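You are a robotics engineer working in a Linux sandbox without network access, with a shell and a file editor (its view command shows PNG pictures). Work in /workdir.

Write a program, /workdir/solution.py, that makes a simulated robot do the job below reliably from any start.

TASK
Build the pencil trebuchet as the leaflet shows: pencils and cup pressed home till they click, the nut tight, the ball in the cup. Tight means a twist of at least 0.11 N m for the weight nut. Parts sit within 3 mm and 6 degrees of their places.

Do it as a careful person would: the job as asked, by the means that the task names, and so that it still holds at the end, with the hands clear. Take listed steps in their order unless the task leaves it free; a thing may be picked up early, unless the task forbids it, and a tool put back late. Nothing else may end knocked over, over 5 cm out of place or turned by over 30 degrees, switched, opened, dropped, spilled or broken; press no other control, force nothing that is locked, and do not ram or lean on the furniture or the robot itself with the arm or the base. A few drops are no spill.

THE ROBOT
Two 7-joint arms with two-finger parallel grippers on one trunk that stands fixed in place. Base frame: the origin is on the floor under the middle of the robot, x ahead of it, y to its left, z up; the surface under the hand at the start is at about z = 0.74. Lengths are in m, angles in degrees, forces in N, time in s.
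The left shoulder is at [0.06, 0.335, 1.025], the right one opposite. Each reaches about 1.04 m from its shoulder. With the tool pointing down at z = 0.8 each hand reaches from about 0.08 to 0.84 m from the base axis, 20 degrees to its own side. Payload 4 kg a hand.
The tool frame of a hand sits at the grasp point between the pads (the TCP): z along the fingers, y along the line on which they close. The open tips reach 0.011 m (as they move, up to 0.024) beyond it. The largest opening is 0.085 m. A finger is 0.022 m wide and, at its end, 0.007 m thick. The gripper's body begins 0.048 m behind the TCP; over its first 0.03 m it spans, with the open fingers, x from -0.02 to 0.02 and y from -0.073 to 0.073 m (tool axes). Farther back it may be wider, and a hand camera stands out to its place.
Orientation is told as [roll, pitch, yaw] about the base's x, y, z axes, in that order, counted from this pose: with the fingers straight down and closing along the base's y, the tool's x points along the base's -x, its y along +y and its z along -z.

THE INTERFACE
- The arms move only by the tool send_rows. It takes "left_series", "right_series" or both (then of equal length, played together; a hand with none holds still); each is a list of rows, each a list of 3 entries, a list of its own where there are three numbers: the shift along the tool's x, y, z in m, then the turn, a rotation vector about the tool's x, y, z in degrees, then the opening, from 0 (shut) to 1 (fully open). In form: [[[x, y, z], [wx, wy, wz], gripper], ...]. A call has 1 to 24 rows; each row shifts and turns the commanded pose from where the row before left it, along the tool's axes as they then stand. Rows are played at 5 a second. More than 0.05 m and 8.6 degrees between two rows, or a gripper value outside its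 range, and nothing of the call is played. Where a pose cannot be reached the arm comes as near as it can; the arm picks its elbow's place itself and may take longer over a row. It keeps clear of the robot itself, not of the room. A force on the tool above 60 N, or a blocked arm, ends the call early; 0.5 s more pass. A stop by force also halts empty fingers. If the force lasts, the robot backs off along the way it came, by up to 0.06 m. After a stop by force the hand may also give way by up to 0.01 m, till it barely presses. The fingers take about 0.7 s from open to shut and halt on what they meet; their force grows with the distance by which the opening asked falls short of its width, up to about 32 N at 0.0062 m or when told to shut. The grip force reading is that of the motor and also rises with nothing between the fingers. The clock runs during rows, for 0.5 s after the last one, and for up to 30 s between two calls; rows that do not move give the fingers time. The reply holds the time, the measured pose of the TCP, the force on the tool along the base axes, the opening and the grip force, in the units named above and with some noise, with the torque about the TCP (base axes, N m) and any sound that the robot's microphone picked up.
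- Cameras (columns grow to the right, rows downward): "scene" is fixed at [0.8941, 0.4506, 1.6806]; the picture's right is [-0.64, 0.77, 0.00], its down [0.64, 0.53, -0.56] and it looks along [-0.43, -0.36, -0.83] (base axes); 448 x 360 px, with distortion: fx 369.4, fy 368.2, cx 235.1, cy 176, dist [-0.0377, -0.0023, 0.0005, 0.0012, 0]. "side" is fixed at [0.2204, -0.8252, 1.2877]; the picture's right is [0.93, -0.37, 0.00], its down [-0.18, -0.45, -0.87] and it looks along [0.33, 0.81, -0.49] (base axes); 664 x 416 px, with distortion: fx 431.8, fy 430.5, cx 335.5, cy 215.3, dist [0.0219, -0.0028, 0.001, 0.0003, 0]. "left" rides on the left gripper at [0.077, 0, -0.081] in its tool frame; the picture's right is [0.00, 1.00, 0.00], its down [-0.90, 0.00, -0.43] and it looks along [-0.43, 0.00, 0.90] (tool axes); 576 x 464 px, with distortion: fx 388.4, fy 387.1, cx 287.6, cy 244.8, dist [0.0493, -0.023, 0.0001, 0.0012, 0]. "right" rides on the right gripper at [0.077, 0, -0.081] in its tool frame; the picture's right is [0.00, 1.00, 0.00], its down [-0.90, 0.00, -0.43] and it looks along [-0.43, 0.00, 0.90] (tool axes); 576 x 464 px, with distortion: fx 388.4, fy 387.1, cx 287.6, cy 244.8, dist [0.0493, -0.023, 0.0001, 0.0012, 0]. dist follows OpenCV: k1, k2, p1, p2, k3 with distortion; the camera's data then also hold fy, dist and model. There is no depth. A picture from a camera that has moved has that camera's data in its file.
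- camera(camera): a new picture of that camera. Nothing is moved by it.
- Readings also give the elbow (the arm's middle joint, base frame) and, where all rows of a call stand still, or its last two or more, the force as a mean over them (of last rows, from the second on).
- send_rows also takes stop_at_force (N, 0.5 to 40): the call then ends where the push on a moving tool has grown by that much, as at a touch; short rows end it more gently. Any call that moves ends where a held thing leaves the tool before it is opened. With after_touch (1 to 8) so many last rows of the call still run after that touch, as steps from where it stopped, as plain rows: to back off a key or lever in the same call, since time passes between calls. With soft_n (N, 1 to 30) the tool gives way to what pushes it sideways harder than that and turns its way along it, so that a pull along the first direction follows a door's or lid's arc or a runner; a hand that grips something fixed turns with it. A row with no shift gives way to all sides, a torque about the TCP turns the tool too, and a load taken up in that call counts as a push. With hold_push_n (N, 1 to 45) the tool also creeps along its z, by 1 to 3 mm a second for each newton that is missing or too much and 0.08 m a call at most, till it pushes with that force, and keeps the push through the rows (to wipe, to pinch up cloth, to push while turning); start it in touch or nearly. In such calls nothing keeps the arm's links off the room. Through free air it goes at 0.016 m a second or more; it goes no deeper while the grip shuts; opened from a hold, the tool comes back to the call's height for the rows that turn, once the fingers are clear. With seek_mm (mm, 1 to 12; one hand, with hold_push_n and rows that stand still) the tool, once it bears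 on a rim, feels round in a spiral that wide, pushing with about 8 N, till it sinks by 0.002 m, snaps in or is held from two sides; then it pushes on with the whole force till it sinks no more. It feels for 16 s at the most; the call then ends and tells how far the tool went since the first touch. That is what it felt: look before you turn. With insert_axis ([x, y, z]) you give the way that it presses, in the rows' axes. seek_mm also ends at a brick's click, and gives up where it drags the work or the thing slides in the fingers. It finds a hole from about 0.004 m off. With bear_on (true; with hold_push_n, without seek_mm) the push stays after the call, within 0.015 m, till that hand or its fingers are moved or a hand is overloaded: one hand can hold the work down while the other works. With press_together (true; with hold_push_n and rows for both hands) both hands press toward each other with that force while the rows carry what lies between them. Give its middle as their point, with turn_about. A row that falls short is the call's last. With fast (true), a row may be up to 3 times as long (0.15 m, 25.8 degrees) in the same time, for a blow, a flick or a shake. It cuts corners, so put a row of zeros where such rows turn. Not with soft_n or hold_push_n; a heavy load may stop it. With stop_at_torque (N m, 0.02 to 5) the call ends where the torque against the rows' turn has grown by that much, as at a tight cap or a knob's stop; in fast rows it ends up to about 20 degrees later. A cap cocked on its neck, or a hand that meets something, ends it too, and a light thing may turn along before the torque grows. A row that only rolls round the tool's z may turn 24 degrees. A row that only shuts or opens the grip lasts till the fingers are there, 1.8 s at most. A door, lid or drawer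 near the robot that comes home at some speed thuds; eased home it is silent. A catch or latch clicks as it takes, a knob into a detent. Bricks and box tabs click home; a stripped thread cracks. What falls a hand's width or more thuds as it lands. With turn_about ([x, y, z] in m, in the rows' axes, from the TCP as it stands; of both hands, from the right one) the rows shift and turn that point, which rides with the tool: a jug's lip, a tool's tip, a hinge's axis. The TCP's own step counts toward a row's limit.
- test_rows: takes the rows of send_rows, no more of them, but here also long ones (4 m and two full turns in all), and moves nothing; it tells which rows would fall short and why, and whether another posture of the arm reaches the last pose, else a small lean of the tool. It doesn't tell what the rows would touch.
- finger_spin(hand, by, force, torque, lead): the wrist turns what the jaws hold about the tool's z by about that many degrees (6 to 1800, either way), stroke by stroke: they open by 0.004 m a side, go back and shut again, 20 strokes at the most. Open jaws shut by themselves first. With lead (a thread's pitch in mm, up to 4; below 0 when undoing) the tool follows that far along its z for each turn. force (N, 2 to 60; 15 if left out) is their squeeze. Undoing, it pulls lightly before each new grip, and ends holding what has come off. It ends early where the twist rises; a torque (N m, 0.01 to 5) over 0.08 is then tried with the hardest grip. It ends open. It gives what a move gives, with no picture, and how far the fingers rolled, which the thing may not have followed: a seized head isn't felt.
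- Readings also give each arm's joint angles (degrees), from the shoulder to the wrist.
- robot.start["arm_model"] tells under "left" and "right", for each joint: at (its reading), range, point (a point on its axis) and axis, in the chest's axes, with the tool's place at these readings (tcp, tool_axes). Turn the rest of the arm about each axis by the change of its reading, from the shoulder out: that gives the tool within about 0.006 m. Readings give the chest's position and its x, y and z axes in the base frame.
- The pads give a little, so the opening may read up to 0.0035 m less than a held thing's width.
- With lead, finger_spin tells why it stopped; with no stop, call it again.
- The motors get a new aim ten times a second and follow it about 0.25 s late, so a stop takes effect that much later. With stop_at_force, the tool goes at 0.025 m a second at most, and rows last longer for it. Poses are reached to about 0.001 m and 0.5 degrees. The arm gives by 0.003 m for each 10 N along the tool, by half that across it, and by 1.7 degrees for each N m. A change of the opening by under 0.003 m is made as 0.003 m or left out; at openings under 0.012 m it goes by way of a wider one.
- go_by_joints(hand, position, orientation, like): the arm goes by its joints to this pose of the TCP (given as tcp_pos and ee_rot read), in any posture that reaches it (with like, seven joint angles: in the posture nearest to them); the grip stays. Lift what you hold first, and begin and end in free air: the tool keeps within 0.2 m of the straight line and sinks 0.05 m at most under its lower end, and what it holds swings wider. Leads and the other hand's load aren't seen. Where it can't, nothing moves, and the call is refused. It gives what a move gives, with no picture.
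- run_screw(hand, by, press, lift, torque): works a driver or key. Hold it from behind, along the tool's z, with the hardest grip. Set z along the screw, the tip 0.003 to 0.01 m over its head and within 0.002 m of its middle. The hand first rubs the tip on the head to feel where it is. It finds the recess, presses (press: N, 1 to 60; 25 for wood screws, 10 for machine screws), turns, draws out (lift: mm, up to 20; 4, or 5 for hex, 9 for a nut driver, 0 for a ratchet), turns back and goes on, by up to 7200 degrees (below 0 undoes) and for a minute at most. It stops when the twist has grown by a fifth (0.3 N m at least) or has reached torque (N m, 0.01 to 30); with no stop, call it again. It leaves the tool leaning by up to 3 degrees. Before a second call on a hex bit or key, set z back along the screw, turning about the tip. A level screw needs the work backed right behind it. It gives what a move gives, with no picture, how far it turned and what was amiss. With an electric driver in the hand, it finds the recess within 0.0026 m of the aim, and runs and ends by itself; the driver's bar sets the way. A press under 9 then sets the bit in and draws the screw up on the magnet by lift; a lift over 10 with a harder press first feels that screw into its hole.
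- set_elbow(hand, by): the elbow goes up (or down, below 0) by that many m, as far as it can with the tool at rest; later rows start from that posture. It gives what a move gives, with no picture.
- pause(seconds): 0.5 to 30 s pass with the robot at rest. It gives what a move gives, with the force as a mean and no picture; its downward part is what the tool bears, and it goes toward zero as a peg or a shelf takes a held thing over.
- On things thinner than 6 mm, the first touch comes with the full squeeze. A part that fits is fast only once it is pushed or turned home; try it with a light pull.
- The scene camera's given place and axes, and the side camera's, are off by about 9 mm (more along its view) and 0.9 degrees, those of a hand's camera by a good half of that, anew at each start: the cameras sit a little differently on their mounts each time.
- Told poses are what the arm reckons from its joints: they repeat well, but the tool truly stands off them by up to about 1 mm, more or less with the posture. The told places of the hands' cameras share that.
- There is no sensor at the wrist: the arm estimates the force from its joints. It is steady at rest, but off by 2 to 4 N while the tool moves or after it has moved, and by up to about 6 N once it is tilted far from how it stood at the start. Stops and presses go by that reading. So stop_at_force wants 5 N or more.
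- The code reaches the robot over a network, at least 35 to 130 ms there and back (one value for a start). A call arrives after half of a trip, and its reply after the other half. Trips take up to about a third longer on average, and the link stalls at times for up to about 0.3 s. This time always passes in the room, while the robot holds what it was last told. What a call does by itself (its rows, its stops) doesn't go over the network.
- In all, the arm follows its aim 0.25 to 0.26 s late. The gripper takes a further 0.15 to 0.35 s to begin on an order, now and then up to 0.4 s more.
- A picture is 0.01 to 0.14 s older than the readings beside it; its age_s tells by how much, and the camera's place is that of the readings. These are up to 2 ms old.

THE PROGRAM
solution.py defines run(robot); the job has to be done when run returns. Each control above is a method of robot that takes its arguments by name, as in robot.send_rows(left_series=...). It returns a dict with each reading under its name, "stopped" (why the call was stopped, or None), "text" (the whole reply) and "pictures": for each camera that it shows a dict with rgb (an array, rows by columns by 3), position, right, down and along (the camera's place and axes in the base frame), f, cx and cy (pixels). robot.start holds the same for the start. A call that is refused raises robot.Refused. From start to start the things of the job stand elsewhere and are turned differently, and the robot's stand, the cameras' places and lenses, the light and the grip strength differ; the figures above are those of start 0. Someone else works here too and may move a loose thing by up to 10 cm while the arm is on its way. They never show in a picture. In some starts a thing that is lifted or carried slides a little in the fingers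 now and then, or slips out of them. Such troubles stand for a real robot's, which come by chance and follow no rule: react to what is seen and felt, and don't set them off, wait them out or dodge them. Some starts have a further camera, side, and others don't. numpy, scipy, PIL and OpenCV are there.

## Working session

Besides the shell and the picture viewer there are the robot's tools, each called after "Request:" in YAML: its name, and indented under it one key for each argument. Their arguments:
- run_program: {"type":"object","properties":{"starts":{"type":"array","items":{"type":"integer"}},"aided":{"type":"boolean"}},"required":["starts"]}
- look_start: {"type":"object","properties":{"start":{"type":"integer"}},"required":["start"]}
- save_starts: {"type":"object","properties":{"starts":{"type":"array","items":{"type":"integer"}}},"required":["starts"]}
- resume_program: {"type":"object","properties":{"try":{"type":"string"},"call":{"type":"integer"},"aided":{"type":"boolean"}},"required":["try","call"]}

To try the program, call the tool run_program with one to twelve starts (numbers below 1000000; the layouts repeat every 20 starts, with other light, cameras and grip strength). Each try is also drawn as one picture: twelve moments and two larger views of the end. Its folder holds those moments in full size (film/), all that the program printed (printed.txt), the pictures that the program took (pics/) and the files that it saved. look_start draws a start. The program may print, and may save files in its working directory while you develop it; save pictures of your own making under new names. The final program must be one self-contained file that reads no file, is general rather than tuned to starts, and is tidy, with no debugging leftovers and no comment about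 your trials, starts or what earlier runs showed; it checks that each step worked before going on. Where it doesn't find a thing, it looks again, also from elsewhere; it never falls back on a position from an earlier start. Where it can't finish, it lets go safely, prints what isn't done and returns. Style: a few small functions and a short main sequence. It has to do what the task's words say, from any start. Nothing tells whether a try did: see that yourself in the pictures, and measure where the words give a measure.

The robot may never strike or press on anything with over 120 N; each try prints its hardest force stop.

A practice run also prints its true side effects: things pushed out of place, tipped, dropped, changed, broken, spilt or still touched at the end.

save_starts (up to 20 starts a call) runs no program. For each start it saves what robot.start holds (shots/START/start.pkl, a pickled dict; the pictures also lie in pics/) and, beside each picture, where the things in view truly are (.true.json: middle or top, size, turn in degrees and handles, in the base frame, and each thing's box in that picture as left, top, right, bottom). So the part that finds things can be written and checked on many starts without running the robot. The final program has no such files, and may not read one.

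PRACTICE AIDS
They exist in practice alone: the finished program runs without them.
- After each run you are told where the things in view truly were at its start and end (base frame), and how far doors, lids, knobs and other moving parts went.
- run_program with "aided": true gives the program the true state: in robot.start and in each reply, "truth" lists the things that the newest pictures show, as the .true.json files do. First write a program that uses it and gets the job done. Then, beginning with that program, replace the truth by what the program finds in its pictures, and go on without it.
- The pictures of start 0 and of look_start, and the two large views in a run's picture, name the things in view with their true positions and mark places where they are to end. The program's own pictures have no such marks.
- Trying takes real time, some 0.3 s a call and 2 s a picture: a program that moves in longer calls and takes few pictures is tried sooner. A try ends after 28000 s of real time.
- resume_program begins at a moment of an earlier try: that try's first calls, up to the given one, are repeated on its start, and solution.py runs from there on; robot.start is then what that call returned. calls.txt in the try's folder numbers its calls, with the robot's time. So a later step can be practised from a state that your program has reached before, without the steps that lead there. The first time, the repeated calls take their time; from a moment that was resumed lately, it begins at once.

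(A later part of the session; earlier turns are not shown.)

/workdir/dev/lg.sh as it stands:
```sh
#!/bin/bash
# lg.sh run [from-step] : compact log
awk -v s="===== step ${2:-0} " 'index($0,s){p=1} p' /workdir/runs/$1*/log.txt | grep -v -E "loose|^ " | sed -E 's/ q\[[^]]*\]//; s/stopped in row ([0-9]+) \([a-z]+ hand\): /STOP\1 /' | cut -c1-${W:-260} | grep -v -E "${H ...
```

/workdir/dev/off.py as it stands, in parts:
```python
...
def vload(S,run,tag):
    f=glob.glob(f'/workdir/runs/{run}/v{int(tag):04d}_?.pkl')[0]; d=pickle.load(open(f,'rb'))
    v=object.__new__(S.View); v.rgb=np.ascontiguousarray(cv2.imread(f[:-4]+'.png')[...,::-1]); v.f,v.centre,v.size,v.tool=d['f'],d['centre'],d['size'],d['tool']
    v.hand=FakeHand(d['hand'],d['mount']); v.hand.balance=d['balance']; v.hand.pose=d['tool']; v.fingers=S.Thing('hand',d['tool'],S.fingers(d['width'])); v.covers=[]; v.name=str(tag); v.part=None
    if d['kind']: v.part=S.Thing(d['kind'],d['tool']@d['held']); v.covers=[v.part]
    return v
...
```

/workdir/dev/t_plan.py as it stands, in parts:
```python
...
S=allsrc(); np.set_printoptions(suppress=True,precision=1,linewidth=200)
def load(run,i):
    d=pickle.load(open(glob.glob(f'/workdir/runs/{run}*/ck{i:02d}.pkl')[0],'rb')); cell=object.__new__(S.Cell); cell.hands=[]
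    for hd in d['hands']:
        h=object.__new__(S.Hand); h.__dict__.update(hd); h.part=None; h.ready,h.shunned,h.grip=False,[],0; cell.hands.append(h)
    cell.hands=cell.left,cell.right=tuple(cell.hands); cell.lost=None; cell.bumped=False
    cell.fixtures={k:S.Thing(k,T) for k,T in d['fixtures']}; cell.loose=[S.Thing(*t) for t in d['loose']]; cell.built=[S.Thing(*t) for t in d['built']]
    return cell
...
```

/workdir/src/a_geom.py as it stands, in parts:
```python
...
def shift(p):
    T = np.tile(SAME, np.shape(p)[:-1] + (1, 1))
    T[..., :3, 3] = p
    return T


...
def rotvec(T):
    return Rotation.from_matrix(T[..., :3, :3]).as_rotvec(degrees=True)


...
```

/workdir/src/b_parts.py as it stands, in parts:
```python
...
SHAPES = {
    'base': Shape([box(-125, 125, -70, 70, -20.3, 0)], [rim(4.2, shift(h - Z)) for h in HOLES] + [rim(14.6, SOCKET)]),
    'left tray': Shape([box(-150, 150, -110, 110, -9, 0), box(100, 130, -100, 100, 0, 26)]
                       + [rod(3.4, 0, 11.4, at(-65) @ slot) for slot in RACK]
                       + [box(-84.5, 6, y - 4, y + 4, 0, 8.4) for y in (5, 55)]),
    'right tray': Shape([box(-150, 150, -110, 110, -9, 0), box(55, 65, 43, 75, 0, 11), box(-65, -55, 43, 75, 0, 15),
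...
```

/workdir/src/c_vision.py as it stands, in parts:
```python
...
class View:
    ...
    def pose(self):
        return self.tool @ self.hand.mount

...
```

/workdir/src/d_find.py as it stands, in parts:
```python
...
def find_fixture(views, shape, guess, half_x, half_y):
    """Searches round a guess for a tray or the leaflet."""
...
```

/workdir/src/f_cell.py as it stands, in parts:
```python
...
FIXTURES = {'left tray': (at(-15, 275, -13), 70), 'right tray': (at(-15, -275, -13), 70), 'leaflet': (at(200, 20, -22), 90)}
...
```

Request:
run_program:
  starts: [100,101,102,103,105,107,108,110,111,112,114,115]

```text
start 100: the program ran to its end; ended at 1598 s after 933 calls; force stops 0; side effects: none; picture: runs/048_start100/film.png
truly, at the start (base frame, m): trebuchet base middle [0.521, 0.041, 0.751], turned -89.0 degrees; pencil grip middle [0.389, 0.226, 0.766], turned -56.0 degrees; pencil grip middle [0.34, 0.142, 0.757], turned 161.0 degrees; pencil grip middle [0.316, 0.202, 0.757], turned 176.0 degrees; pencil grip middle [0.48, 0.437, 0.757], turned 170.0 degrees; cross brace middle [0.488, 0.328, 0.762], turned 0.0 degrees; bearing block middle [0.652, 0.129, 0.759], turned 4.0 degrees; cross brace middle [0.433, 0.328, 0.762], turned 0.0 degrees; bearing block middle [0.398, -0.06, 0.759], turned 68.0 degrees; red prop middle [0.61, -0.323, 0.835], turned -90.0 degrees; throwing arm middle [0.496, -0.193, 0.79], turned 0.0 degrees; steel weight middle [0.403, -0.407, 0.744], turned 69.0 degrees; steel weight middle [0.615, -0.155, 0.753], turned 89.0 degrees; steel weight middle [0.329, -0.051, 0.744], turned -77.0 degrees; cork ball middle [0.41, 0.063, 0.751], turned 79.0 degrees; green pencil middle [0.615, 0.376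, 0.838], turned -90.0 degrees
truly, at the end (base frame, m): trebuchet base middle [0.521, 0.041, 0.751], turned -89.0 degrees; pencil grip middle [0.563, 0.065, 0.779], turned -23.0 degrees; pencil grip middle [0.48, 0.016, 0.779], turned -168.0 degrees; pencil grip middle [0.564, 0.018, 0.779], turned -147.0 degrees; pencil grip middle [0.478, 0.064, 0.779], turned 136.0 degrees; cross brace middle [0.523, 0.017, 0.801], turned 91.0 degrees; bearing block middle [0.564, 0.042, 0.923], turned -89.0 degrees; cross brace middle [0.52, 0.065, 0.801], turned 91.0 degrees; bearing block middle [0.479, 0.04, 0.923], turned 91.0 degrees; red prop middle [0.523, -0.029, 0.841], turned -60.0 degrees; throwing arm middle [0.522, 0.076, 0.955], turned -89.0 degrees; steel weight middle [0.525, -0.028, 0.946], turned 110.0 degrees; steel weight middle [0.525, -0.028, 0.955], turned 110.0 degrees; steel weight middle [0.524, -0.028, 0.964], turned -55.0 degrees; cork ball middle [0.518, 0.188, 0.955], turned 80.0 degrees; green pencil middle [0.564, 0.018, 0.834], turned -119.0 degrees
The trebuchet is built.
step 20 calls 933 t 1597.6 cpu 117

start 101: the program ran to its end; ended at 1752 s after 1041 calls; force stops 0; side effects: none; picture: runs/048_start101/film.png
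truly, at the start (base frame, m): trebuchet base middle [0.493, -0.014, 0.751], turned -90.0 degrees; pencil grip middle [0.609, 0.286, 0.748], turned 91.0 degrees; pencil grip middle [0.598, 0.114, 0.757], turned 41.0 degrees; pencil grip middle [0.525, 0.22, 0.766], turned -115.0 degrees; pencil grip middle [0.308, -0.055, 0.757], turned -62.0 degrees; cross brace middle [0.425, 0.302, 0.762], turned 1.0 degrees; bearing block middle [0.37, 0.069, 0.759], turned -39.0 degrees; cross brace middle [0.37, 0.301, 0.762], turned 1.0 degrees; bearing block middle [0.329, 0.396, 0.766], turned 73.0 degrees; red prop middle [0.56, -0.373, 0.835], turned -90.0 degrees; throwing arm middle [0.446, -0.243, 0.79], turned 0.0 degrees; steel weight middle [0.412, -0.207, 0.753], turned -123.0 degrees; steel weight middle [0.337, -0.468, 0.744], turned 100.0 degrees; steel weight middle [0.582, -0.468, 0.744], turned -12.0 degrees; cork ball middle [0.368, -0.143, 0.751], turned 58.0 degrees; green pencil middle [0.551, 0.351, 0.838], turned -89.0 degrees
truly, at the end (base frame, m): trebuchet base middle [0.493, -0.014, 0.751], turned -90.0 degrees; pencil grip middle [0.534, -0.038, 0.779], turned 122.0 degrees; pencil grip middle [0.45, 0.011, 0.779], turned 24.0 degrees; pencil grip middle [0.45, -0.037, 0.779], turned -132.0 degrees; pencil grip middle [0.535, 0.011, 0.779], turned -21.0 degrees; cross brace middle [0.492, -0.038, 0.801], turned 90.0 degrees; bearing block middle [0.535, -0.013, 0.923], turned -90.0 degrees; cross brace middle [0.493, 0.01, 0.801], turned 90.0 degrees; bearing block middle [0.451, -0.013, 0.923], turned -90.0 degrees; red prop middle [0.493, -0.084, 0.841], turned -64.0 degrees; throwing arm middle [0.493, 0.021, 0.955], turned -90.0 degrees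; steel weight middle [0.492, -0.083, 0.946], turned -115.0 degrees; steel weight middle [0.493, -0.083, 0.964], turned 147.0 degrees; steel weight middle [0.492, -0.083, 0.955], turned 32.0 degrees; cork ball middle [0.495, 0.135, 0.955], turned 88.0 degrees; green pencil middle [0.534, -0.038, 0.834], turned -135.0 degrees
While trying to fit the grip: the left arm has no way to where it should go.
While trying to fit the weight: a part slipped in the fingers.
The trebuchet is built.
step 20 calls 1041 t 1752.1 cpu 143

start 102: the program ran to its end; ended at 1720 s after 1011 calls; force stops 0; side effects: none; picture: runs/048_start102/film.png
truly, at the start (base frame, m): trebuchet base middle [0.415, 0.022, 0.751], turned -90.0 degrees; pencil grip middle [0.565, 0.296, 0.757], turned 90.0 degrees; pencil grip middle [0.528, 0.123, 0.757], turned -48.0 degrees; pencil grip middle [0.517, 0.003, 0.757], turned -30.0 degrees; pencil grip middle [0.595, 0.379, 0.757], turned 33.0 degrees; cross brace middle [0.388, 0.328, 0.762], turned 0.0 degrees; bearing block middle [0.44, 0.441, 0.749], turned 10.0 degrees; cross brace middle [0.333, 0.328, 0.762], turned 0.0 degrees; bearing block middle [0.254, 0.232, 0.768], turned -49.0 degrees; red prop middle [0.502, -0.304, 0.835], turned -88.0 degrees; throwing arm middle [0.384, -0.178, 0.79], turned 2.0 degrees; steel weight middle [0.308, -0.07, 0.744], turned 83.0 degrees; steel weight middle [0.547, -0.217, 0.75], turned 131.0 degrees; steel weight middle [0.254, -0.426, 0.744], turned -45.0 degrees; cork ball middle [0.233, -0.02, 0.751], turned 115.0 degrees; green pencil middle [0.515, 0.376, 0.838], turned -90.0 degrees
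truly, at the end (base frame, m): trebuchet base middle [0.415, 0.022, 0.751], turned -90.0 degrees; pencil grip middle [0.457, 0.045, 0.779], turned 17.0 degrees; pencil grip middle [0.374, 0.046, 0.779], turned 7.0 degrees; pencil grip middle [0.457, -0.002, 0.779], turned -25.0 degrees; pencil grip middle [0.372, -0.002, 0.779], turned -49.0 degrees; cross brace middle [0.415, -0.002, 0.801], turned 90.0 degrees; bearing block middle [0.373, 0.023, 0.923], turned -90.0 degrees; cross brace middle [0.415, 0.046, 0.801], turned 90.0 degrees; bearing block middle [0.457, 0.023, 0.923], turned -90.0 degrees; red prop middle [0.416, -0.048, 0.841], turned -61.0 degrees; throwing arm middle [0.415, 0.057, 0.955], turned -90.0 degrees; steel weight middle [0.416, -0.048, 0.946], turned 95.0 degrees; steel weight middle [0.416, -0.047, 0.955], turned 168.0 degrees; steel weight middle [0.416, -0.047, 0.964], turned 29.0 degrees; cork ball middle [0.413, 0.172, 0.955], turned 160.0 degrees; green pencil middle [0.457, -0.002, 0.834], turned -135.0 degrees
The trebuchet is built.
step 20 calls 1011 t 1719.5 cpu 146

start 103: the program ran to its end; ended at 1730 s after 1045 calls; force stops 0; side effects: none; picture: runs/048_start103/film.png
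truly, at the start (base frame, m): trebuchet base middle [0.565, -0.028, 0.751], turned -90.0 degrees; pencil grip middle [0.534, 0.344, 0.766], turned 19.0 degrees; pencil grip middle [0.698, 0.305, 0.748], turned -92.0 degrees; pencil grip middle [0.42, 0.403, 0.757], turned -165.0 degrees; pencil grip middle [0.419, 0.136, 0.766], turned -5.0 degrees; cross brace middle [0.516, 0.264, 0.762], turned 3.0 degrees; bearing block middle [0.797, 0.284, 0.759], turned -123.0 degrees; cross brace middle [0.462, 0.261, 0.762], turned 3.0 degrees; bearing block middle [0.437, 0.068, 0.759], turned -165.0 degrees; red prop middle [0.66, -0.373, 0.835], turned -90.0 degrees; throwing arm middle [0.546, -0.243, 0.79], turned 0.0 degrees; steel weight middle [0.741, -0.345, 0.744], turned 180.0 degrees; steel weight middle [0.425, -0.055, 0.744], turned -177.0 degrees; steel weight middle [0.587, -0.294, 0.753], turned -179.0 degrees; cork ball middle [0.792, -0.431, 0.751], turned -144.0 degrees; green pencil middle [0.641, 0.319, 0.838], turned -87.0 degrees
truly, at the end (base frame, m): trebuchet base middle [0.565, -0.028, 0.751], turned -90.0 degrees; pencil grip middle [0.524, -0.005, 0.779], turned -46.0 degrees; pencil grip middle [0.607, -0.052, 0.779], turned 165.0 degrees; pencil grip middle [0.524, -0.052, 0.779], turned 124.0 degrees; pencil grip middle [0.607, -0.004, 0.779], turned 8.0 degrees; cross brace middle [0.565, -0.004, 0.801], turned 89.0 degrees; bearing block middle [0.523, -0.028, 0.923], turned 90.0 degrees; cross brace middle [0.565, -0.052, 0.801], turned 90.0 degrees; bearing block middle [0.607, -0.028, 0.923], turned 90.0 degrees; red prop middle [0.566, -0.098, 0.841], turned -61.0 degrees; throwing arm middle [0.565, 0.006, 0.956], turned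 -90.0 degrees; steel weight middle [0.566, -0.098, 0.964], turned -164.0 degrees; steel weight middle [0.566, -0.098, 0.946], turned 169.0 degrees; steel weight middle [0.566, -0.098, 0.955], turned -164.0 degrees; cork ball middle [0.565, 0.121, 0.955], turned -114.0 degrees; green pencil middle [0.607, -0.052, 0.834], turned -120.0 degrees
While trying to fit the cup: the cup is not where it was.
The trebuchet is built.
step 20 calls 1045 t 1729.9 cpu 125

start 105: the program ran to its end; ended at 1697 s after 966 calls; force stops 0; side effects: none; picture: runs/048_start105/film.png
truly, at the start (base frame, m): trebuchet base middle [0.419, 0.064, 0.751], turned -92.0 degrees; pencil grip middle [0.59, 0.306, 0.757], turned 148.0 degrees; pencil grip middle [0.495, 0.22, 0.757], turned 152.0 degrees; pencil grip middle [0.262, 0.18, 0.757], turned -9.0 degrees; pencil grip middle [0.556, 0.031, 0.757], turned -131.0 degrees; cross brace middle [0.388, 0.378, 0.762], turned 0.0 degrees; bearing block middle [0.292, 0.107, 0.759], turned -106.0 degrees; cross brace middle [0.333, 0.378, 0.762], turned 0.0 degrees; bearing block middle [0.281, -0.042, 0.759], turned 8.0 degrees; red prop middle [0.51, -0.273, 0.835], turned -90.0 degrees; throwing arm middle [0.396, -0.143, 0.79], turned 0.0 degrees; steel weight middle [0.309, -0.104, 0.753], turned -13.0 degrees; steel weight middle [0.662, -0.226, 0.744], turned 93.0 degrees; steel weight middle [0.488, -0.221, 0.753], turned -31.0 degrees; cork ball middle [0.403, -0.403, 0.751], turned -169.0 degrees; green pencil middle [0.515, 0.426, 0.838], turned -90.0 degrees
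truly, at the end (base frame, m): trebuchet base middle [0.419, 0.064, 0.751], turned -92.0 degrees; pencil grip middle [0.462, 0.086, 0.779], turned 89.0 degrees; pencil grip middle [0.378, 0.09, 0.779], turned 160.0 degrees; pencil grip middle [0.46, 0.038, 0.779], turned -67.0 degrees; pencil grip middle [0.377, 0.041, 0.779], turned -119.0 degrees; cross brace middle [0.418, 0.04, 0.801], turned 88.0 degrees; bearing block middle [0.377, 0.066, 0.923], turned -92.0 degrees; cross brace middle [0.42, 0.088, 0.801], turned 88.0 degrees; bearing block middle [0.461, 0.063, 0.923], turned 88.0 degrees; red prop middle [0.417, -0.005, 0.841], turned -63.0 degrees; throwing arm middle [0.421, 0.099, 0.955], turned -93.0 degrees; steel weight middle [0.417, -0.005, 0.946], turned 3.0 degrees; steel weight middle [0.417, -0.005, 0.964], turned 128.0 degrees; steel weight middle [0.416, -0.005, 0.955], turned -8.0 degrees; cork ball middle [0.425, 0.214, 0.955], turned -81.0 degrees; green pencil middle [0.46, 0.039, 0.834], turned -137.0 degrees
The trebuchet is built.
step 20 calls 966 t 1697.3 cpu 120

start 107: the program ran to its end; ended at 1546 s after 942 calls; force stops 0; side effects: none; picture: runs/048_start107/film.png
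truly, at the start (base frame, m): trebuchet base middle [0.565, 0.022, 0.751], turned -90.0 degrees; pencil grip middle [0.723, 0.118, 0.757], turned -47.0 degrees; pencil grip middle [0.679, 0.079, 0.757], turned -142.0 degrees; pencil grip middle [0.629, 0.34, 0.766], turned -153.0 degrees; pencil grip middle [0.692, 0.234, 0.766], turned 13.0 degrees; cross brace middle [0.538, 0.328, 0.762], turned 0.0 degrees; bearing block middle [0.408, 0.283, 0.768], turned 119.0 degrees; cross brace middle [0.483, 0.328, 0.762], turned 0.0 degrees; bearing block middle [0.527, 0.459, 0.759], turned -55.0 degrees; red prop middle [0.66, -0.323, 0.835], turned -90.0 degrees; throwing arm middle [0.546, -0.193, 0.79], turned 0.0 degrees; steel weight middle [0.702, -0.022, 0.744], turned 65.0 degrees; steel weight middle [0.406, -0.443, 0.744], turned -133.0 degrees; steel weight middle [0.405, -0.018, 0.744], turned -78.0 degrees; cork ball middle [0.586, -0.33, 0.76], turned -130.0 degrees; green pencil middle [0.665, 0.376, 0.838], turned -90.0 degrees
truly, at the end (base frame, m): trebuchet base middle [0.565, 0.022, 0.751], turned -90.0 degrees; pencil grip middle [0.524, -0.002, 0.779], turned -54.0 degrees; pencil grip middle [0.607, 0.047, 0.779], turned 163.0 degrees; pencil grip middle [0.523, 0.047, 0.779], turned 148.0 degrees; pencil grip middle [0.607, -0.001, 0.779], turned 41.0 degrees; cross brace middle [0.565, 0.046, 0.801], turned 91.0 degrees; bearing block middle [0.523, 0.022, 0.923], turned 90.0 degrees; cross brace middle [0.566, -0.002, 0.801], turned 90.0 degrees; bearing block middle [0.607, 0.022, 0.923], turned -89.0 degrees; red prop middle [0.566, -0.047, 0.841], turned -60.0 degrees; throwing arm middle [0.565, 0.056, 0.956], turned -90.0 degrees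; steel weight middle [0.566, -0.048, 0.955], turned 80.0 degrees; steel weight middle [0.566, -0.048, 0.964], turned -81.0 degrees; steel weight middle [0.566, -0.048, 0.946], turned -89.0 degrees; cork ball middle [0.563, 0.171, 0.955], turned 165.0 degrees; green pencil middle [0.607, -0.002, 0.834], turned -120.0 degrees
The trebuchet is built.
step 20 calls 942 t 1546.3 cpu 121

start 108: the program ran to its end; ended at 1931 s after 1146 calls; force stops 0; side effects: none; picture: runs/048_start108/film.png
truly, at the start (base frame, m): trebuchet base middle [0.515, -0.021, 0.751], turned -87.0 degrees; pencil grip middle [0.545, 0.292, 0.766], turned 14.0 degrees; pencil grip middle [0.41, 0.101, 0.757], turned -106.0 degrees; pencil grip middle [0.641, -0.098, 0.757], turned -149.0 degrees; pencil grip middle [0.396, -0.079, 0.757], turned -51.0 degrees; cross brace middle [0.488, 0.278, 0.762], turned 0.0 degrees; bearing block middle [0.778, 0.213, 0.759], turned 3.0 degrees; cross brace middle [0.433, 0.278, 0.762], turned 0.0 degrees; bearing block middle [0.349, 0.058, 0.759], turned -87.0 degrees; red prop middle [0.61, -0.373, 0.835], turned -90.0 degrees; throwing arm middle [0.496, -0.243, 0.79], turned 0.0 degrees; steel weight middle [0.681, -0.17, 0.744], turned -91.0 degrees; steel weight middle [0.655, -0.239, 0.752], turned -120.0 degrees; steel weight middle [0.763, -0.318, 0.744], turned 33.0 degrees; cork ball middle [0.388, -0.141, 0.751], turned 124.0 degrees; green pencil middle [0.615, 0.326, 0.838], turned -90.0 degrees
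truly, at the end (base frame, m): trebuchet base middle [0.548, -0.003, 0.751], turned -86.0 degrees; pencil grip middle [0.508, -0.03, 0.779], turned -55.0 degrees; pencil grip middle [0.505, 0.018, 0.779], turned -94.0 degrees; pencil grip middle [0.592, -0.024, 0.779], turned -130.0 degrees; pencil grip middle [0.589, 0.024, 0.779], turned -32.0 degrees; cross brace middle [0.55, -0.026, 0.801], turned 94.0 degrees; bearing block middle [0.506, -0.006, 0.923], turned 94.0 degrees; cross brace middle [0.546, 0.021, 0.801], turned 94.0 degrees; bearing block middle [0.59, 0.001, 0.923], turned -85.0 degrees; red prop middle [0.554, -0.072, 0.841], turned -55.0 degrees; throwing arm middle [0.545, 0.032, 0.955], turned -86.0 degrees; steel weight middle [0.553, -0.072, 0.946], turned -80.0 degrees; steel weight middle [0.554, -0.072, 0.955], turned -94.0 degrees; steel weight middle [0.553, -0.072, 0.964], turned 61.0 degrees; cork ball middle [0.536, 0.148, 0.955], turned 159.0 degrees; green pencil middle [0.592, -0.023, 0.834], turned -116.0 degrees
While trying to find the parts: the views of the base's holes do not agree.
While trying to fit the pencil: a part slipped in the fingers.
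While trying to fit the pencil: a part slipped in the fingers.
The trebuchet is built.
step 20 calls 1146 t 1931.2 cpu 167

start 110: the program ran to its end; ended at 1728 s after 1002 calls; force stops 0; side effects: none; picture: runs/048_start110/film.png
truly, at the start (base frame, m): trebuchet base middle [0.565, 0.122, 0.751], turned -90.0 degrees; pencil grip middle [0.484, 0.55, 0.757], turned 131.0 degrees; pencil grip middle [0.512, 0.306, 0.766], turned 127.0 degrees; pencil grip middle [0.658, 0.586, 0.757], turned -137.0 degrees; pencil grip middle [0.729, 0.527, 0.757], turned -165.0 degrees; cross brace middle [0.538, 0.428, 0.762], turned 0.0 degrees; bearing block middle [0.59, 0.261, 0.76], turned 1.0 degrees; cross brace middle [0.483, 0.428, 0.762], turned 0.0 degrees; bearing block middle [0.391, 0.102, 0.759], turned 129.0 degrees; red prop middle [0.652, -0.229, 0.835], turned -92.0 degrees; throwing arm middle [0.543, -0.095, 0.79], turned -2.0 degrees; steel weight middle [0.51, -0.145, 0.753], turned 101.0 degrees; steel weight middle [0.684, -0.119, 0.753], turned 87.0 degrees; steel weight middle [0.795, -0.258, 0.744], turned -140.0 degrees; cork ball middle [0.737, -0.243, 0.751], turned -137.0 degrees; green pencil middle [0.665, 0.476, 0.838], turned -90.0 degrees
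truly, at the end (base frame, m): trebuchet base middle [0.565, 0.122, 0.751], turned -90.0 degrees; pencil grip middle [0.607, 0.146, 0.779], turned 65.0 degrees; pencil grip middle [0.523, 0.147, 0.779], turned 36.0 degrees; pencil grip middle [0.522, 0.098, 0.779], turned -145.0 degrees; pencil grip middle [0.608, 0.098, 0.779], turned 106.0 degrees; cross brace middle [0.564, 0.146, 0.801], turned 90.0 degrees; bearing block middle [0.607, 0.122, 0.923], turned -89.0 degrees; cross brace middle [0.566, 0.098, 0.801], turned 90.0 degrees; bearing block middle [0.523, 0.122, 0.923], turned 90.0 degrees; red prop middle [0.566, 0.052, 0.841], turned -62.0 degrees; throwing arm middle [0.564, 0.156, 0.955], turned -89.0 degrees; steel weight middle [0.566, 0.052, 0.946], turned 129.0 degrees; steel weight middle [0.566, 0.052, 0.955], turned 116.0 degrees; steel weight middle [0.566, 0.052, 0.964], turned -114.0 degrees; cork ball middle [0.561, 0.27, 0.955], turned -77.0 degrees; green pencil middle [0.607, 0.098, 0.834], turned -120.0 degrees
The trebuchet is built.
step 20 calls 1002 t 1728.1 cpu 126

start 111: the program ran to its end; ended at 1636 s after 966 calls; force stops 0; side effects: none; picture: runs/048_start111/film.png
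truly, at the start (base frame, m): trebuchet base middle [0.53, -0.007, 0.751], turned -89.0 degrees; pencil grip middle [0.59, 0.148, 0.766], turned -9.0 degrees; pencil grip middle [0.403, 0.007, 0.757], turned 6.0 degrees; pencil grip middle [0.675, 0.169, 0.748], turned -99.0 degrees; pencil grip middle [0.644, 0.244, 0.766], turned 22.0 degrees; cross brace middle [0.488, 0.278, 0.762], turned 0.0 degrees; bearing block middle [0.397, 0.061, 0.759], turned -4.0 degrees; cross brace middle [0.433, 0.278, 0.762], turned 0.0 degrees; bearing block middle [0.377, -0.091, 0.759], turned 120.0 degrees; red prop middle [0.598, -0.382, 0.835], turned -90.0 degrees; throwing arm middle [0.484, -0.252, 0.79], turned 0.0 degrees; steel weight middle [0.434, -0.213, 0.753], turned 44.0 degrees; steel weight middle [0.745, -0.428, 0.744], turned 54.0 degrees; steel weight middle [0.369, -0.245, 0.753], turned 27.0 degrees; cork ball middle [0.483, -0.471, 0.751], turned 142.0 degrees; green pencil middle [0.615, 0.326, 0.838], turned -90.0 degrees
truly, at the end (base frame, m): trebuchet base middle [0.53, -0.007, 0.751], turned -89.0 degrees; pencil grip middle [0.489, -0.032, 0.779], turned 16.0 degrees; pencil grip middle [0.487, 0.016, 0.779], turned 18.0 degrees; pencil grip middle [0.573, -0.03, 0.779], turned 92.0 degrees; pencil grip middle [0.571, 0.019, 0.779], turned -18.0 degrees; cross brace middle [0.532, -0.031, 0.801], turned 91.0 degrees; bearing block middle [0.487, -0.007, 0.923], turned -89.0 degrees; cross brace middle [0.53, 0.017, 0.801], turned 92.0 degrees; bearing block middle [0.572, -0.005, 0.923], turned 92.0 degrees; red prop middle [0.533, -0.076, 0.841], turned -61.0 degrees; throwing arm middle [0.53, 0.028, 0.956], turned -88.0 degrees; steel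 weight middle [0.533, -0.075, 0.955], turned 62.0 degrees; steel weight middle [0.533, -0.075, 0.964], turned 74.0 degrees; steel weight middle [0.533, -0.075, 0.946], turned 47.0 degrees; cork ball middle [0.528, 0.144, 0.955], turned -19.0 degrees; green pencil middle [0.573, -0.029, 0.834], turned -118.0 degrees
The trebuchet is built.
step 20 calls 966 t 1635.5 cpu 120

start 112: the program ran to its end; ended at 1666 s after 987 calls; force stops 0; side effects: none; picture: runs/048_start112/film.png
truly, at the start (base frame, m): trebuchet base middle [0.501, -0.065, 0.751], turned -85.0 degrees; pencil grip middle [0.583, 0.235, 0.766], turned 178.0 degrees; pencil grip middle [0.339, 0.055, 0.757], turned -145.0 degrees; pencil grip middle [0.468, 0.339, 0.757], turned 58.0 degrees; pencil grip middle [0.785, 0.167, 0.757], turned -166.0 degrees; cross brace middle [0.488, 0.228, 0.762], turned 0.0 degrees; bearing block middle [0.532, 0.374, 0.759], turned 124.0 degrees; cross brace middle [0.433, 0.228, 0.762], turned 0.0 degrees; bearing block middle [0.345, -0.021, 0.759], turned 112.0 degrees; red prop middle [0.615, -0.423, 0.835], turned -92.0 degrees; throwing arm middle [0.505, -0.29, 0.79], turned -2.0 degrees; steel weight middle [0.654, -0.3, 0.753], turned 179.0 degrees; steel weight middle [0.627, -0.237, 0.751], turned 139.0 degrees; steel weight middle [0.347, -0.107, 0.744], turned 65.0 degrees; cork ball middle [0.32, -0.464, 0.751], turned -57.0 degrees; green pencil middle [0.615, 0.276, 0.838], turned -90.0 degrees
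truly, at the end (base frame, m): trebuchet base middle [0.501, -0.065, 0.751], turned -85.0 degrees; pencil grip middle [0.457, -0.046, 0.779], turned 143.0 degrees; pencil grip middle [0.541, -0.037, 0.779], turned -152.0 degrees; pencil grip middle [0.462, -0.093, 0.779], turned 17.0 degrees; pencil grip middle [0.545, -0.085, 0.779], turned 130.0 degrees; cross brace middle [0.504, -0.089, 0.801], turned 95.0 degrees; bearing block middle [0.459, -0.069, 0.923], turned 95.0 degrees; cross brace middle [0.5, -0.041, 0.801], turned 95.0 degrees; bearing block middle [0.544, -0.061, 0.923], turned 95.0 degrees; red prop middle [0.508, -0.135, 0.841], turned -54.0 degrees; throwing arm middle [0.499, -0.031, 0.955], turned -85.0 degrees; steel weight middle [0.508, -0.133, 0.946], turned -155.0 degrees; steel weight middle [0.508, -0.134, 0.964], turned 128.0 degrees; steel weight middle [0.508, -0.134, 0.955], turned 53.0 degrees; cork ball middle [0.486, 0.085, 0.956], turned 66.0 degrees; green pencil middle [0.545, -0.085, 0.834], turned -130.0 degrees
While trying to fit the cup: a part slipped in the fingers.
While trying to fit the cup: the place for the cup was not to be seen.
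The trebuchet is built.
step 20 calls 987 t 1665.6 cpu 126

start 114: the program ran to its end; ended at 1791 s after 1076 calls; force stops 0; side effects: none; picture: runs/048_start114/film.png
truly, at the start (base frame, m): trebuchet base middle [0.541, 0.015, 0.751], turned -91.0 degrees; pencil grip middle [0.435, 0.451, 0.757], turned 14.0 degrees; pencil grip middle [0.7, 0.007, 0.757], turned 107.0 degrees; pencil grip middle [0.469, 0.196, 0.766], turned 6.0 degrees; pencil grip middle [0.705, -0.073, 0.757], turned -34.0 degrees; cross brace middle [0.488, 0.328, 0.762], turned 0.0 degrees; bearing block middle [0.557, 0.482, 0.759], turned -106.0 degrees; cross brace middle [0.433, 0.328, 0.762], turned 0.0 degrees; bearing block middle [0.368, 0.112, 0.759], turned -150.0 degrees; red prop middle [0.609, -0.335, 0.835], turned -89.0 degrees; throwing arm middle [0.493, -0.207, 0.79], turned 1.0 degrees; steel weight middle [0.417, -0.32, 0.753], turned -149.0 degrees; steel weight middle [0.692, -0.188, 0.744], turned 71.0 degrees; steel weight middle [0.573, -0.153, 0.753], turned -40.0 degrees; cork ball middle [0.315, -0.278, 0.751], turned -102.0 degrees; green pencil middle [0.615, 0.376, 0.838], turned -90.0 degrees
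truly, at the end (base frame, m): trebuchet base middle [0.541, 0.015, 0.751], turned -91.0 degrees; pencil grip middle [0.583, 0.039, 0.779], turned -55.0 degrees; pencil grip middle [0.582, -0.01, 0.779], turned 119.0 degrees; pencil grip middle [0.499, 0.04, 0.779], turned 2.0 degrees; pencil grip middle [0.498, -0.008, 0.779], turned -28.0 degrees; cross brace middle [0.541, -0.009, 0.801], turned 90.0 degrees; bearing block middle [0.583, 0.015, 0.923], turned -90.0 degrees; cross brace middle [0.541, 0.04, 0.801], turned 90.0 degrees; bearing block middle [0.498, 0.015, 0.923], turned -91.0 degrees; red prop middle [0.541, -0.054, 0.841], turned -63.0 degrees; throwing arm middle [0.542, 0.05, 0.955], turned -90.0 degrees; steel weight middle [0.542, -0.054, 0.955], turned -128.0 degrees; steel weight middle [0.541, -0.054, 0.946], turned 90.0 degrees; steel weight middle [0.542, -0.054, 0.964], turned -78.0 degrees; cork ball middle [0.542, 0.165, 0.955], turned -23.0 degrees; green pencil middle [0.583, -0.009, 0.834], turned -121.0 degrees
While trying to fit the weight: a part slipped in the fingers.
While trying to fit the weight: the fingers missed the weight.
While trying to fit the ball: a part slipped in the fingers.
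The trebuchet is built.
step 20 calls 1076 t 1791.1 cpu 124

start 115: the program ran to its end; ended at 1754 s after 1022 calls; force stops 0; side effects: none; picture: runs/048_start115/film.png
truly, at the start (base frame, m): trebuchet base middle [0.465, 0.022, 0.751], turned -90.0 degrees; pencil grip middle [0.638, 0.207, 0.757], turned -143.0 degrees; pencil grip middle [0.377, 0.49, 0.757], turned 127.0 degrees; pencil grip middle [0.319, 0.161, 0.757], turned 74.0 degrees; pencil grip middle [0.576, -0.012, 0.757], turned 40.0 degrees; cross brace middle [0.438, 0.328, 0.762], turned 0.0 degrees; bearing block middle [0.46, 0.199, 0.768], turned 100.0 degrees; cross brace middle [0.383, 0.328, 0.762], turned 0.0 degrees; bearing block middle [0.312, -0.003, 0.759], turned 169.0 degrees; red prop middle [0.56, -0.318, 0.835], turned -89.0 degrees; throwing arm middle [0.445, -0.189, 0.79], turned 1.0 degrees; steel weight middle [0.33, -0.06, 0.744], turned 32.0 degrees; steel weight middle [0.572, -0.458, 0.744], turned 13.0 degrees; steel weight middle [0.294, -0.313, 0.751], turned -99.0 degrees; cork ball middle [0.34, -0.392, 0.751], turned -100.0 degrees; green pencil middle [0.565, 0.376, 0.838], turned -90.0 degrees
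truly, at the end (base frame, m): trebuchet base middle [0.465, 0.022, 0.751], turned -90.0 degrees; pencil grip middle [0.423, 0.046, 0.779], turned -123.0 degrees; pencil grip middle [0.423, -0.002, 0.779], turned 56.0 degrees; pencil grip middle [0.507, -0.002, 0.779], turned 70.0 degrees; pencil grip middle [0.507, 0.046, 0.779], turned 43.0 degrees; cross brace middle [0.465, -0.002, 0.801], turned 90.0 degrees; bearing block middle [0.507, 0.023, 0.923], turned 91.0 degrees; cross brace middle [0.465, 0.046, 0.801], turned 90.0 degrees; bearing block middle [0.422, 0.022, 0.923], turned 90.0 degrees; red prop middle [0.466, -0.048, 0.841], turned -59.0 degrees; throwing arm middle [0.464, 0.056, 0.955], turned -89.0 degrees; steel weight middle [0.466, -0.047, 0.946], turned 51.0 degrees; steel weight middle [0.466, -0.048, 0.955], turned 55.0 degrees; steel weight middle [0.466, -0.048, 0.964], turned 164.0 degrees; cork ball middle [0.463, 0.171, 0.955], turned 21.0 degrees; green pencil middle [0.507, -0.002, 0.834], turned -135.0 degrees
The trebuchet is built.
step 20 calls 1022 t 1753.9 cpu 126
```

```bash
cd /workdir/dev; for r in ../runs/04[78]*; do echo $(basename $r) leant $(grep -c leant $r/log.txt) clicks $(awk '/===== step/{s=$4} /snap|click[s ]/ && !/TROUBLE/{printf "%s ", s}' $r/log.txt) tight $(grep -c "torque asked" $r/log.txt); done; HIDE='\] send [lr][0-9]+ \[.*\| $|examine' W=210 ./lg.sh 048_start112 18 | head -50
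```

```text
047_start104 leant 0 clicks 0 1 2 3 18 tight 2
047_start106 leant 0 clicks 0 1 2 3 18 tight 2
047_start109 leant 0 clicks 0 1 2 3 18 tight 2
047_start113 leant 0 clicks 0 1 2 3 18 tight 2
047_start116 leant 0 clicks 0 1 2 3 18 tight 2
047_start119 leant 0 clicks 0 1 2 3 18 tight 2
048_start100 leant 0 clicks 0 1 2 3 18 tight 2
048_start101 leant 0 clicks 0 1 2 3 18 tight 2
048_start102 leant 0 clicks 0 1 2 3 18 tight 2
048_start103 leant 0 clicks 0 1 2 3 18 tight 2
048_start105 leant 0 clicks 0 1 2 3 18 tight 2
048_start107 leant 0 clicks 0 1 2 3 18 tight 2
048_start108 leant 0 clicks 0 1 2 3 18 tight 2
048_start110 leant 0 clicks 0 1 2 3 18 tight 2
048_start111 leant 0 clicks 0 1 2 3 18 tight 2
048_start112 leant 0 clicks 0 1 2 3 18 tight 2
048_start114 leant 0 clicks 0 1 2 3 18 tight 2
048_start115 leant 0 clicks 0 1 2 3 18 tight 2
[774] ===== step 18 fit the cup cpu 112
[777] set_ hand=right by=0.1 [702.7 -378.7 831.8] r[-15.2 0. 74.4] F[1.4 -0.5 -0.3] w48.1 g0.0 | right hand out of reach, approached as far as the arm can: row 1
[791] set_ hand=right by=0.1 [729.7 -382.8 826.5] r[0.2 0.1 -60.7] F[0.3 0.1 -0.5] w59.9 g0.1 | right hand out of reach, approached as far as the arm can: row 1
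[793] locate 0793_r cup 1 merit 0.85 at [730.1 -382.6 750.2] d [-0. -0. 0.1] rot [-0. -0. -0.] 
[796] send r9 force=8 [730.3 -382.5 772. ] r[0. 0. -60.6] F[0.6 0.3 -0.1] w38.1 g0.1 | 
[802] send r4 [363. 25.2 803.6] r[0. 0. -15.3] F[-0.4 0. 0.4] w26.7 g0.4 | STOP4 the held thing left the tool; the commanded pose is now the measured one
[802] TROUBLE a part slipped in the fingers
[803] TROUBLE a part slipped in the fingers
[804] TROUBLE a part slipped in the fingers
[805] TROUBLE a part slipped in the fingers
[806] TROUBLE a part slipped in the fingers
[807] TROUBLE a part slipped in the fingers
[829] set_ hand=left by=0.1 [311. 30.4 876.3] r[-0.2 -10. 0.6] F[-0.5 1.3 -0.4] w85.3 g0.0 | left hand out of reach, approached as far as the arm can: row 1
[835] set_ hand=left by=0.1 [366.2 26.1 825.7] r[0.3 0.1 -105.5] F[0.1 1.5 -1.2] w60.5 g0.2 | left hand out of reach, approached as far as the arm can: row 1
[837] locate 0837_l cup 1 merit 0.84 at [363.3 28. 750. ] d [0.1 0.2 0. ] rot [-0. -0. -0.1] 
[842] send l9 force=8 [363.6 28.1 771.5] r[0.3 0.2 -105.5] F[-0.7 0.2 -0.6] w38.3 g0.1 | 
[848] follow 0848_l cup 1 merit 0.65 at [481.9 54.4 972. ] d [0. 0. 0.1] rot [0.2 -0.1 0. ] 
[848] locate 0848_l arm 1 merit 0.71 at [497.8 -30.9 956.3] d [1.3 1.2 0.1] rot [-0. 0. 0.1] 
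[855] set_ hand=right by=0.1 [509.2 -134.7 1040.3] r[0.1 0.1 126.1] F[-0.9 -0.2 -0.1] w10.0 g0.2 | right hand out of reach, approached as far as the arm can: row 1
[857] locate 0857_r nut 1 merit 0.61 at [507.3 -135. 975.9] d [-2. -0.9 0. ] rot [0. -0. 0.1] 
[862] send r12 force=6 [507.9 -134.7 1006.9] r[0.1 0.1 126.1] F[-0.6 0.2 2.1] w10.0 g0.1 | STOP12 ; 
[868] follow 0868_l cup 1 merit 0.68 at [483. 55.2 972.1] d [0. 0. 0.] rot [0.1 -0.1 0. ] 
[868] locate 0868_l arm 1 merit 0.34 at [501.2 -30.3 956.3] d [3.4 0.6 0.1] rot [-0. -0. 0.2] 
[876] TROUBLE the place for the cup was not to be seen
[878] send l4 force=15 [500.3 16.6 1100.7] r[15.2 30.9 -179.4] F[-1.5 1.3 -1. ] w29.7 g18.1 [509.1 -134.4 1006.7] r[-0.6 0.2 126.3] F[-1.6 -1.8 25.4] w10.0 g0.8 | 
[887] follow 0887_l cup 1 merit 0.61 at [463. 79.6 971.9] d [0. -0. 0.4] rot [-0.1 0.8 -0. ] 
[887] locate 0887_l arm 1 merit 0.72 at [502.3 -29.9 955.9] d [2.9 1.8 0. ] rot [0. 0. -0.3] 
[894] locate 0894_r nut 1 merit 0.59 at [509.5 -134.1 975.4] d [0.2 0.1 0. ] rot [-0. -0. -0.2] 
[898] send r12 force=6 [510.1 -134. 1006.9] r[0.1 -0.2 124.9] F[0. 0.8 3. ] w10.0 g0.1 | STOP11 ; 
[904] follow 0904_l cup 1 merit 0.61 at [466.6 81.6 971.9] d [0. 0. 0.1] rot [-0.1 0.3 -0. ] 
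[904] locate 0904_l arm 1 merit 0.70 at [502.3 -29.7 955.9] d [0. 0.2 0. ] rot [0. 0. 0.2] 
[910] send l1 [491.5 84.6 967.9] r[0. 1.6 -174.1] F[-1.3 1.1 3.8] w29.7 g17.5 [510.8 -133.8 1006.7] r[-0.4 0. 124.9] F[-2.7 -0.1 24.9] w10.5 g0.6 | heard: snap
[919] locate 0919_l arm 1 merit 0.88 at [502. -31.6 955.9] d [-0.2 -1.9 -0. ] rot [0. -0. 0.3] 
[919] locate 0919_l cup 1 merit 0.80 at [490.2 84.5 945.8] d [-0.7 1.4 0.5] rot [-0. 0. -0.] 
[919] ===== step 19 fit the ball cpu 123
[924] set_ hand=right by=0.1 [336.9 -463.6 829.7] r[14.7 0. 89.5] F[-1. 0.8 0.2] w20.0 g0.2 | right hand out of reach, approached as far as the arm can: row 1
[931] set_ hand=right by=0.1 [345.5 -464.3 827.5] r[-15.4 -0.3 -90.4] F[-0.7 1.6 -0.2] w85.3 g0.1 | right hand out of reach, approached as far as the arm can: row 1
[937] set_ hand=right by=0.1 [325. -480.1 829.8] r[14.5 0.2 14.7] F[1.5 1. 0.1] w85.3 g0.0 | right hand out of reach, approached as far as the arm can: row 1
[944] locate 0944_r ball 1 merit 0.78 at [319.7 -464. 750.9] d [-0.4 -0.4 0. ] rot [-0. -0. -0.] 
[948] send r9 force=8 [321.4 -463.3 773.4] r[-0.1 -15.2 -164.7] F[-1.1 0.8 1.7] w30.5 g0.1 | 
[954] set_ hand=right by=0.1 [511.6 66.2 1019.1] r[0. -15.1 -39.7] F[1.8 0.8 -0.5] w21.9 g17.5 | right hand out of reach, approached as far as the arm can: row 1
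[956] follow 0956_r ball 1 merit 0.86 at [513. 65.2 996.7] d [-0.1 0.1 0.4] rot [-0.1 -0.1 -0. ] 
[956] locate 0956_r cup 1 merit 0.65 at [489.5 83.8 945.4] d [-1.3 0.7 0.1] rot [0. -0. 0.] 
[961] send r3 force=10 [487.9 85.3 983.2] r[0. -15.1 -39.7] F[0.3 0.3 1.5] w21.9 g17.5 | 
[966] locate 0966_r cup 1 merit 0.59 at [489.8 83.7 945.4] d [0.3 -0.2 0. ] rot [0. 0. 0.] 
[966] locate 0966_r ball 1 merit 0.60 at [489.3 83.8 955.2] d [-0.5 0.2 -0.1] rot [-0. 0. -0.] 
[966] ===== step 20 centre the arm cpu 125
[970] locate 0970_r block 2 merit 0.55 at [501.8 -64.9 922.6] d [-2.4 -0.4 0.3] rot [0. 0. -0.1] 
[970] locate 0970_r arm 1 merit 0.63 at [500.4 -30.7 956.2] d [1.8 0.6 -0. ] rot [0. -0. 0.2] 
[975] send r9 force=8 [503.8 -86.5 950.9] r[0. 0. -84.8] F[-0.3 -0.7 0.7] w25.7 g0.0 | 
```

```bash
cd /workdir/dev; n=$(grep -n "has no way" ../runs/048_start101/log.txt | head -1 | cut -d: -f1); sed -n "$((n-12)),$((n+8))p" ../runs/048_start101/log.txt | cut -c1-190; echo; grep -E "TROUBLE the|examine|locate.*weight" ../runs/048_start114/log.txt | grep -E "weight|TROUBLE" | cut -c1-150
```

```text
[363] send l4 [461.4 -42.9 925.7] r[-0.3 -12.9 149.6] F[1.9 -0.4 -0.7] w25.2 g0.2 | 
[365] locate 0365_l pencil 4 merit 0.54 at [493.3 -13.6 833.7] d [0.6 -0. 0.2] rot [0. -0.1 0. ] 
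[365] locate 0365_l grip 1 merit 0.77 at [450.8 -37.8 779. ] d [-0.4 -0.7 0.1] rot [-0. 0. -0.] 
[365] ===== step 7 fit the grip cpu 64
[367] send l22 [606.8 307.6 823.2] r[14.5 0.7 -150.3] F[1.2 -0.3 -2.7] w25.2 g0.1 q[-5 42 0 92 -19 41 -11] | 
[368] send l1 [606.7 307.5 823.3] r[14.5 0.7 -150.3] F[1.2 -0.3 -2.8] w85.3 g0.0 | 
[372] send l13 [601.2 267.1 823. ] r[-15.5 0.2 134.5] F[0.1 0.4 -2.4] w85.3 g0.1 q[15 41 2 94 19 38 18] | 
[376] send l24 [587.1 307.5 816.6] r[0.5 -20.8 -48.9] F[1.7 -0.6 -1.5] w84.8 g0.0 q[4 39 18 104 -52 38 -81] | 
[377] send l5 [584.5 314.8 816.4] r[-14.9 -19.9 -15.7] F[0.5 -0.7 -2.5] w85.3 g0.0 | 
[379] examine grip True [608.9 285.9 747.9] z-axis [100. 0.9 -0. ] 
[380] send l9 [583.3 314.1 1071.5] r[-14.8 -19.8 -15.8] F[-0.7 -1.6 -1.9] w46.0 g0.0 | 
[381] go_b hand=left ition=[0.47, 0.4, 1.07] ation=[0, 0, 180] like=[25, 17, 25, 85, -8, 80, 0] [469.5 399.9 1070. ] r[0.1 0. -179.9] F[1. -0.9 -2.4] w46.0 g0.0 | 
[381] TROUBLE the left arm has no way to where it should go
[383] send l15 [609.4 284.9 828.2] r[-0.1 -1. 90.4] F[0.3 -1.4 -0.7] w64.0 g0.1 q[5 45 0 81 1 54 84] | 
[385] locate 0385_l grip 1 merit 0.81 at [609. 286. 747.8] d [0.1 0.1 -0.1] rot [0. 0. -0.2] 
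[386] send l5 [609.1 285.3 808.2] r[-0.1 -1. 90.4] F[0.6 0.7 -0.3] w42.1 g0.0 | 
[387] send l4 [608.5 284.5 809.5] r[-0.1 -1. 90.4] F[1.3 0.8 0.5] w42.1 g0.1 | 
[388] send l4 [609.5 284.8 808.8] r[-0.1 -1. 90.4] F[0.6 0. -0.6] w42.1 g0.1 | 
[389] send l4 [608.7 285.1 808.3] r[-0.1 -1. 90.4] F[1. -0.1 -1.2] w42.1 g0.1 | 
[390] send l9 force=8 [609.4 285.2 773.8] r[-0.1 -1. 90.5] F[0.7 0.1 -0.2] w42.1 g0.0 | 
[391] send l1 [609.4 285.2 774.1] r[-0.1 -1. 90.5] F[0.3 0.4 0.5] w32.8 g2.5 | 

[612] examine weight True [691.7 -188.1 744.5] z-axis [-0.1 0.1 100. ] 
[616] locate 0616_r weight 1 merit 0.69 at [691.6 -188.1 744.5] d [-0. 0. 0.] rot [-0. 0. 0.] 
[635] locate 0635_r weight 1 merit 0.75 at [541.1 -55.6 945.8] d [0.1 -0.4 -0. ] rot [-0. 0. 0.] 
[650] examine weight True [417. -319.7 753.8] z-axis [-0.1 0.1 100. ] 
[655] locate 0655_r weight 1 merit 0.79 at [417.1 -319.9 753.8] d [0.1 -0.2 -0. ] rot [-0. 0. -0.] 
[688] examine weight True [436.5 -280. 753.7] z-axis [-0. 0. 100.] 
[694] locate 0694_r weight 1 merit 0.77 at [436.6 -280.2 753.7] d [0.2 -0.2 -0. ] rot [0. 0. 0.] 
[711] TROUBLE the fingers missed the weight
[728] examine weight False [436.6 -280.2 753.7] z-axis [-0. 0. 100.] 
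[748] examine weight True [399.9 -324.7 753.8] z-axis [0.1 -0.1 100. ] 
[752] locate 0752_r weight 1 merit 0.77 at [399.8 -324.7 753.8] d [-0.1 0.1 -0. ] rot [0. 0. -0.1] 
[773] locate 0773_r weight 1 merit 0.64 at [541.9 -55.3 954.9] d [0.5 0.1 0. ] rot [-0. -0. 0.] 
[787] examine weight True [572.7 -152.8 752.6] z-axis [-1.2 52. 85.4] 
[792] locate 0792_r weight 1 merit 0.65 at [572.6 -152.8 752.5] d [-0.1 -0.1 -0. ] rot [-0. -0. -0.] 
[814] locate 0814_r weight 1 merit 0.52 at [541.6 -54.5 963.9] d [0.1 -0.4 0.2] rot [0.1 -0. 0. ] 
```

```bash
cd /workdir/dev; cat > a_tmp.py <<'E'
from t_plan import *
for run in sorted(glob.glob('../runs/04[78]*')):
    run=os.path.basename(run); cell=load(run,0)
    ns=[int(os.path.basename(f)[1:5]) for f in sorted(glob.glob(f'../runs/{run}/v*.pkl'))]
    n0=pickle.load(open(f'../runs/{run}/ck00.pkl','rb'))['n']; ns=[n for n in ns if n<=n0][-24:-12]
    V=[vload(S,run,n) for n in ns]; out=[]
    for cal in (0,1):
        for v in V: v.hand.mount=(cell.left if v.hand.name=='left' else cell.right).mount if cal else S.MOUNT
        for kind,(guess,reach) in S.FIXTURES.items():
            g=S.shift(cell.fixtures['base'].pose[:3,3])@guess
            T,m=S.find_fixture(V,S.SHAPES[kind],g,reach,reach); out.append(f'{m:.2f}'+(f' {(T-g)[:2,3].round()} {S.rotvec(T)[2]:.0f}' if cal else ''))
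    print(run[-3:],*out)
E
python3 a_tmp.py
```

```text
104 0.55 0.47 0.49 0.75 [-18.   1.] 2 0.64 [0. 0.] 0 0.86 [  1. -55.] 9
106 0.43 0.37 0.48 0.74 [-22.   9.] -1 0.65 [-8.  1.] -0 0.65 [  5. -44.] 2
109 0.64 0.56 0.55 0.75 [ -5. -10.] -0 0.64 [-11.   0.] -3 0.82 [  6. -21.] -0
113 0.35 0.35 0.62 0.75 [  8. -16.] 0 0.68 [  9. -17.] 0 0.73 [  6. -37.] -6
116 0.35 0.60 0.67 0.70 [-19.  -2.] 0 0.71 [-19.  -3.] -0 0.74 [-10. -13.] -0
119 0.25 0.53 0.54 0.72 [11.  0.] -0 0.65 [11. -0.] 0 0.94 [ 26. -18.] 0
100 0.54 0.30 0.38 0.78 [ -6. -18.] -0 0.69 [ -7. -19.] -0 0.94 [ -8. -11.] 0
101 0.53 0.40 0.48 0.77 [-41.  11.] 1 0.69 [-28. -14.] 0 0.91 [ 20. -51.] 12
102 0.27 0.36 0.65 0.69 [-0.  1.] 0 0.68 [-10.  16.] 2 0.82 [ -2. -31.] 3
103 0.59 0.34 0.57 0.76 [-20. -12.] 3 0.68 [0. 0.] 0 0.91 [ 38. -57.] 13
105 0.49 0.54 0.66 0.73 [-4.  9.] 0 0.62 [-5.  8.] -0 0.87 [ 40. -27.] -9
107 0.40 0.38 0.46 0.73 [-0.  1.] 0 0.68 [ 0. -1.] -0 0.72 [ 14. -30.] -3
108 0.41 0.44 0.63 0.76 [-35. -24.] -0 0.64 [-35. -24.] 0 0.87 [  4. -49.] 2
110 0.33 0.48 0.51 0.74 [-0.  1.] 0 0.66 [-5. -2.] -2 0.88 [ 23. -35.] -2
111 0.40 0.47 0.51 0.73 [-15. -20.] 0 0.64 [-26. -30.] 0 0.83 [-11.   0.] -10
112 0.36 0.47 0.45 0.73 [ 13. -11.] 0 0.69 [ 19. -10.] -2 0.65 [ 54. -76.] 13
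114 0.34 0.46 0.50 0.70 [-26.   8.] 0 0.68 [-28.  -6.] 1 0.87 [16.  9.] 6
115 0.46 0.67 0.65 0.72 [-0.  1.] 0 0.61 [-2.  5.] 1 0.72 [ 45. -27.] -10
```

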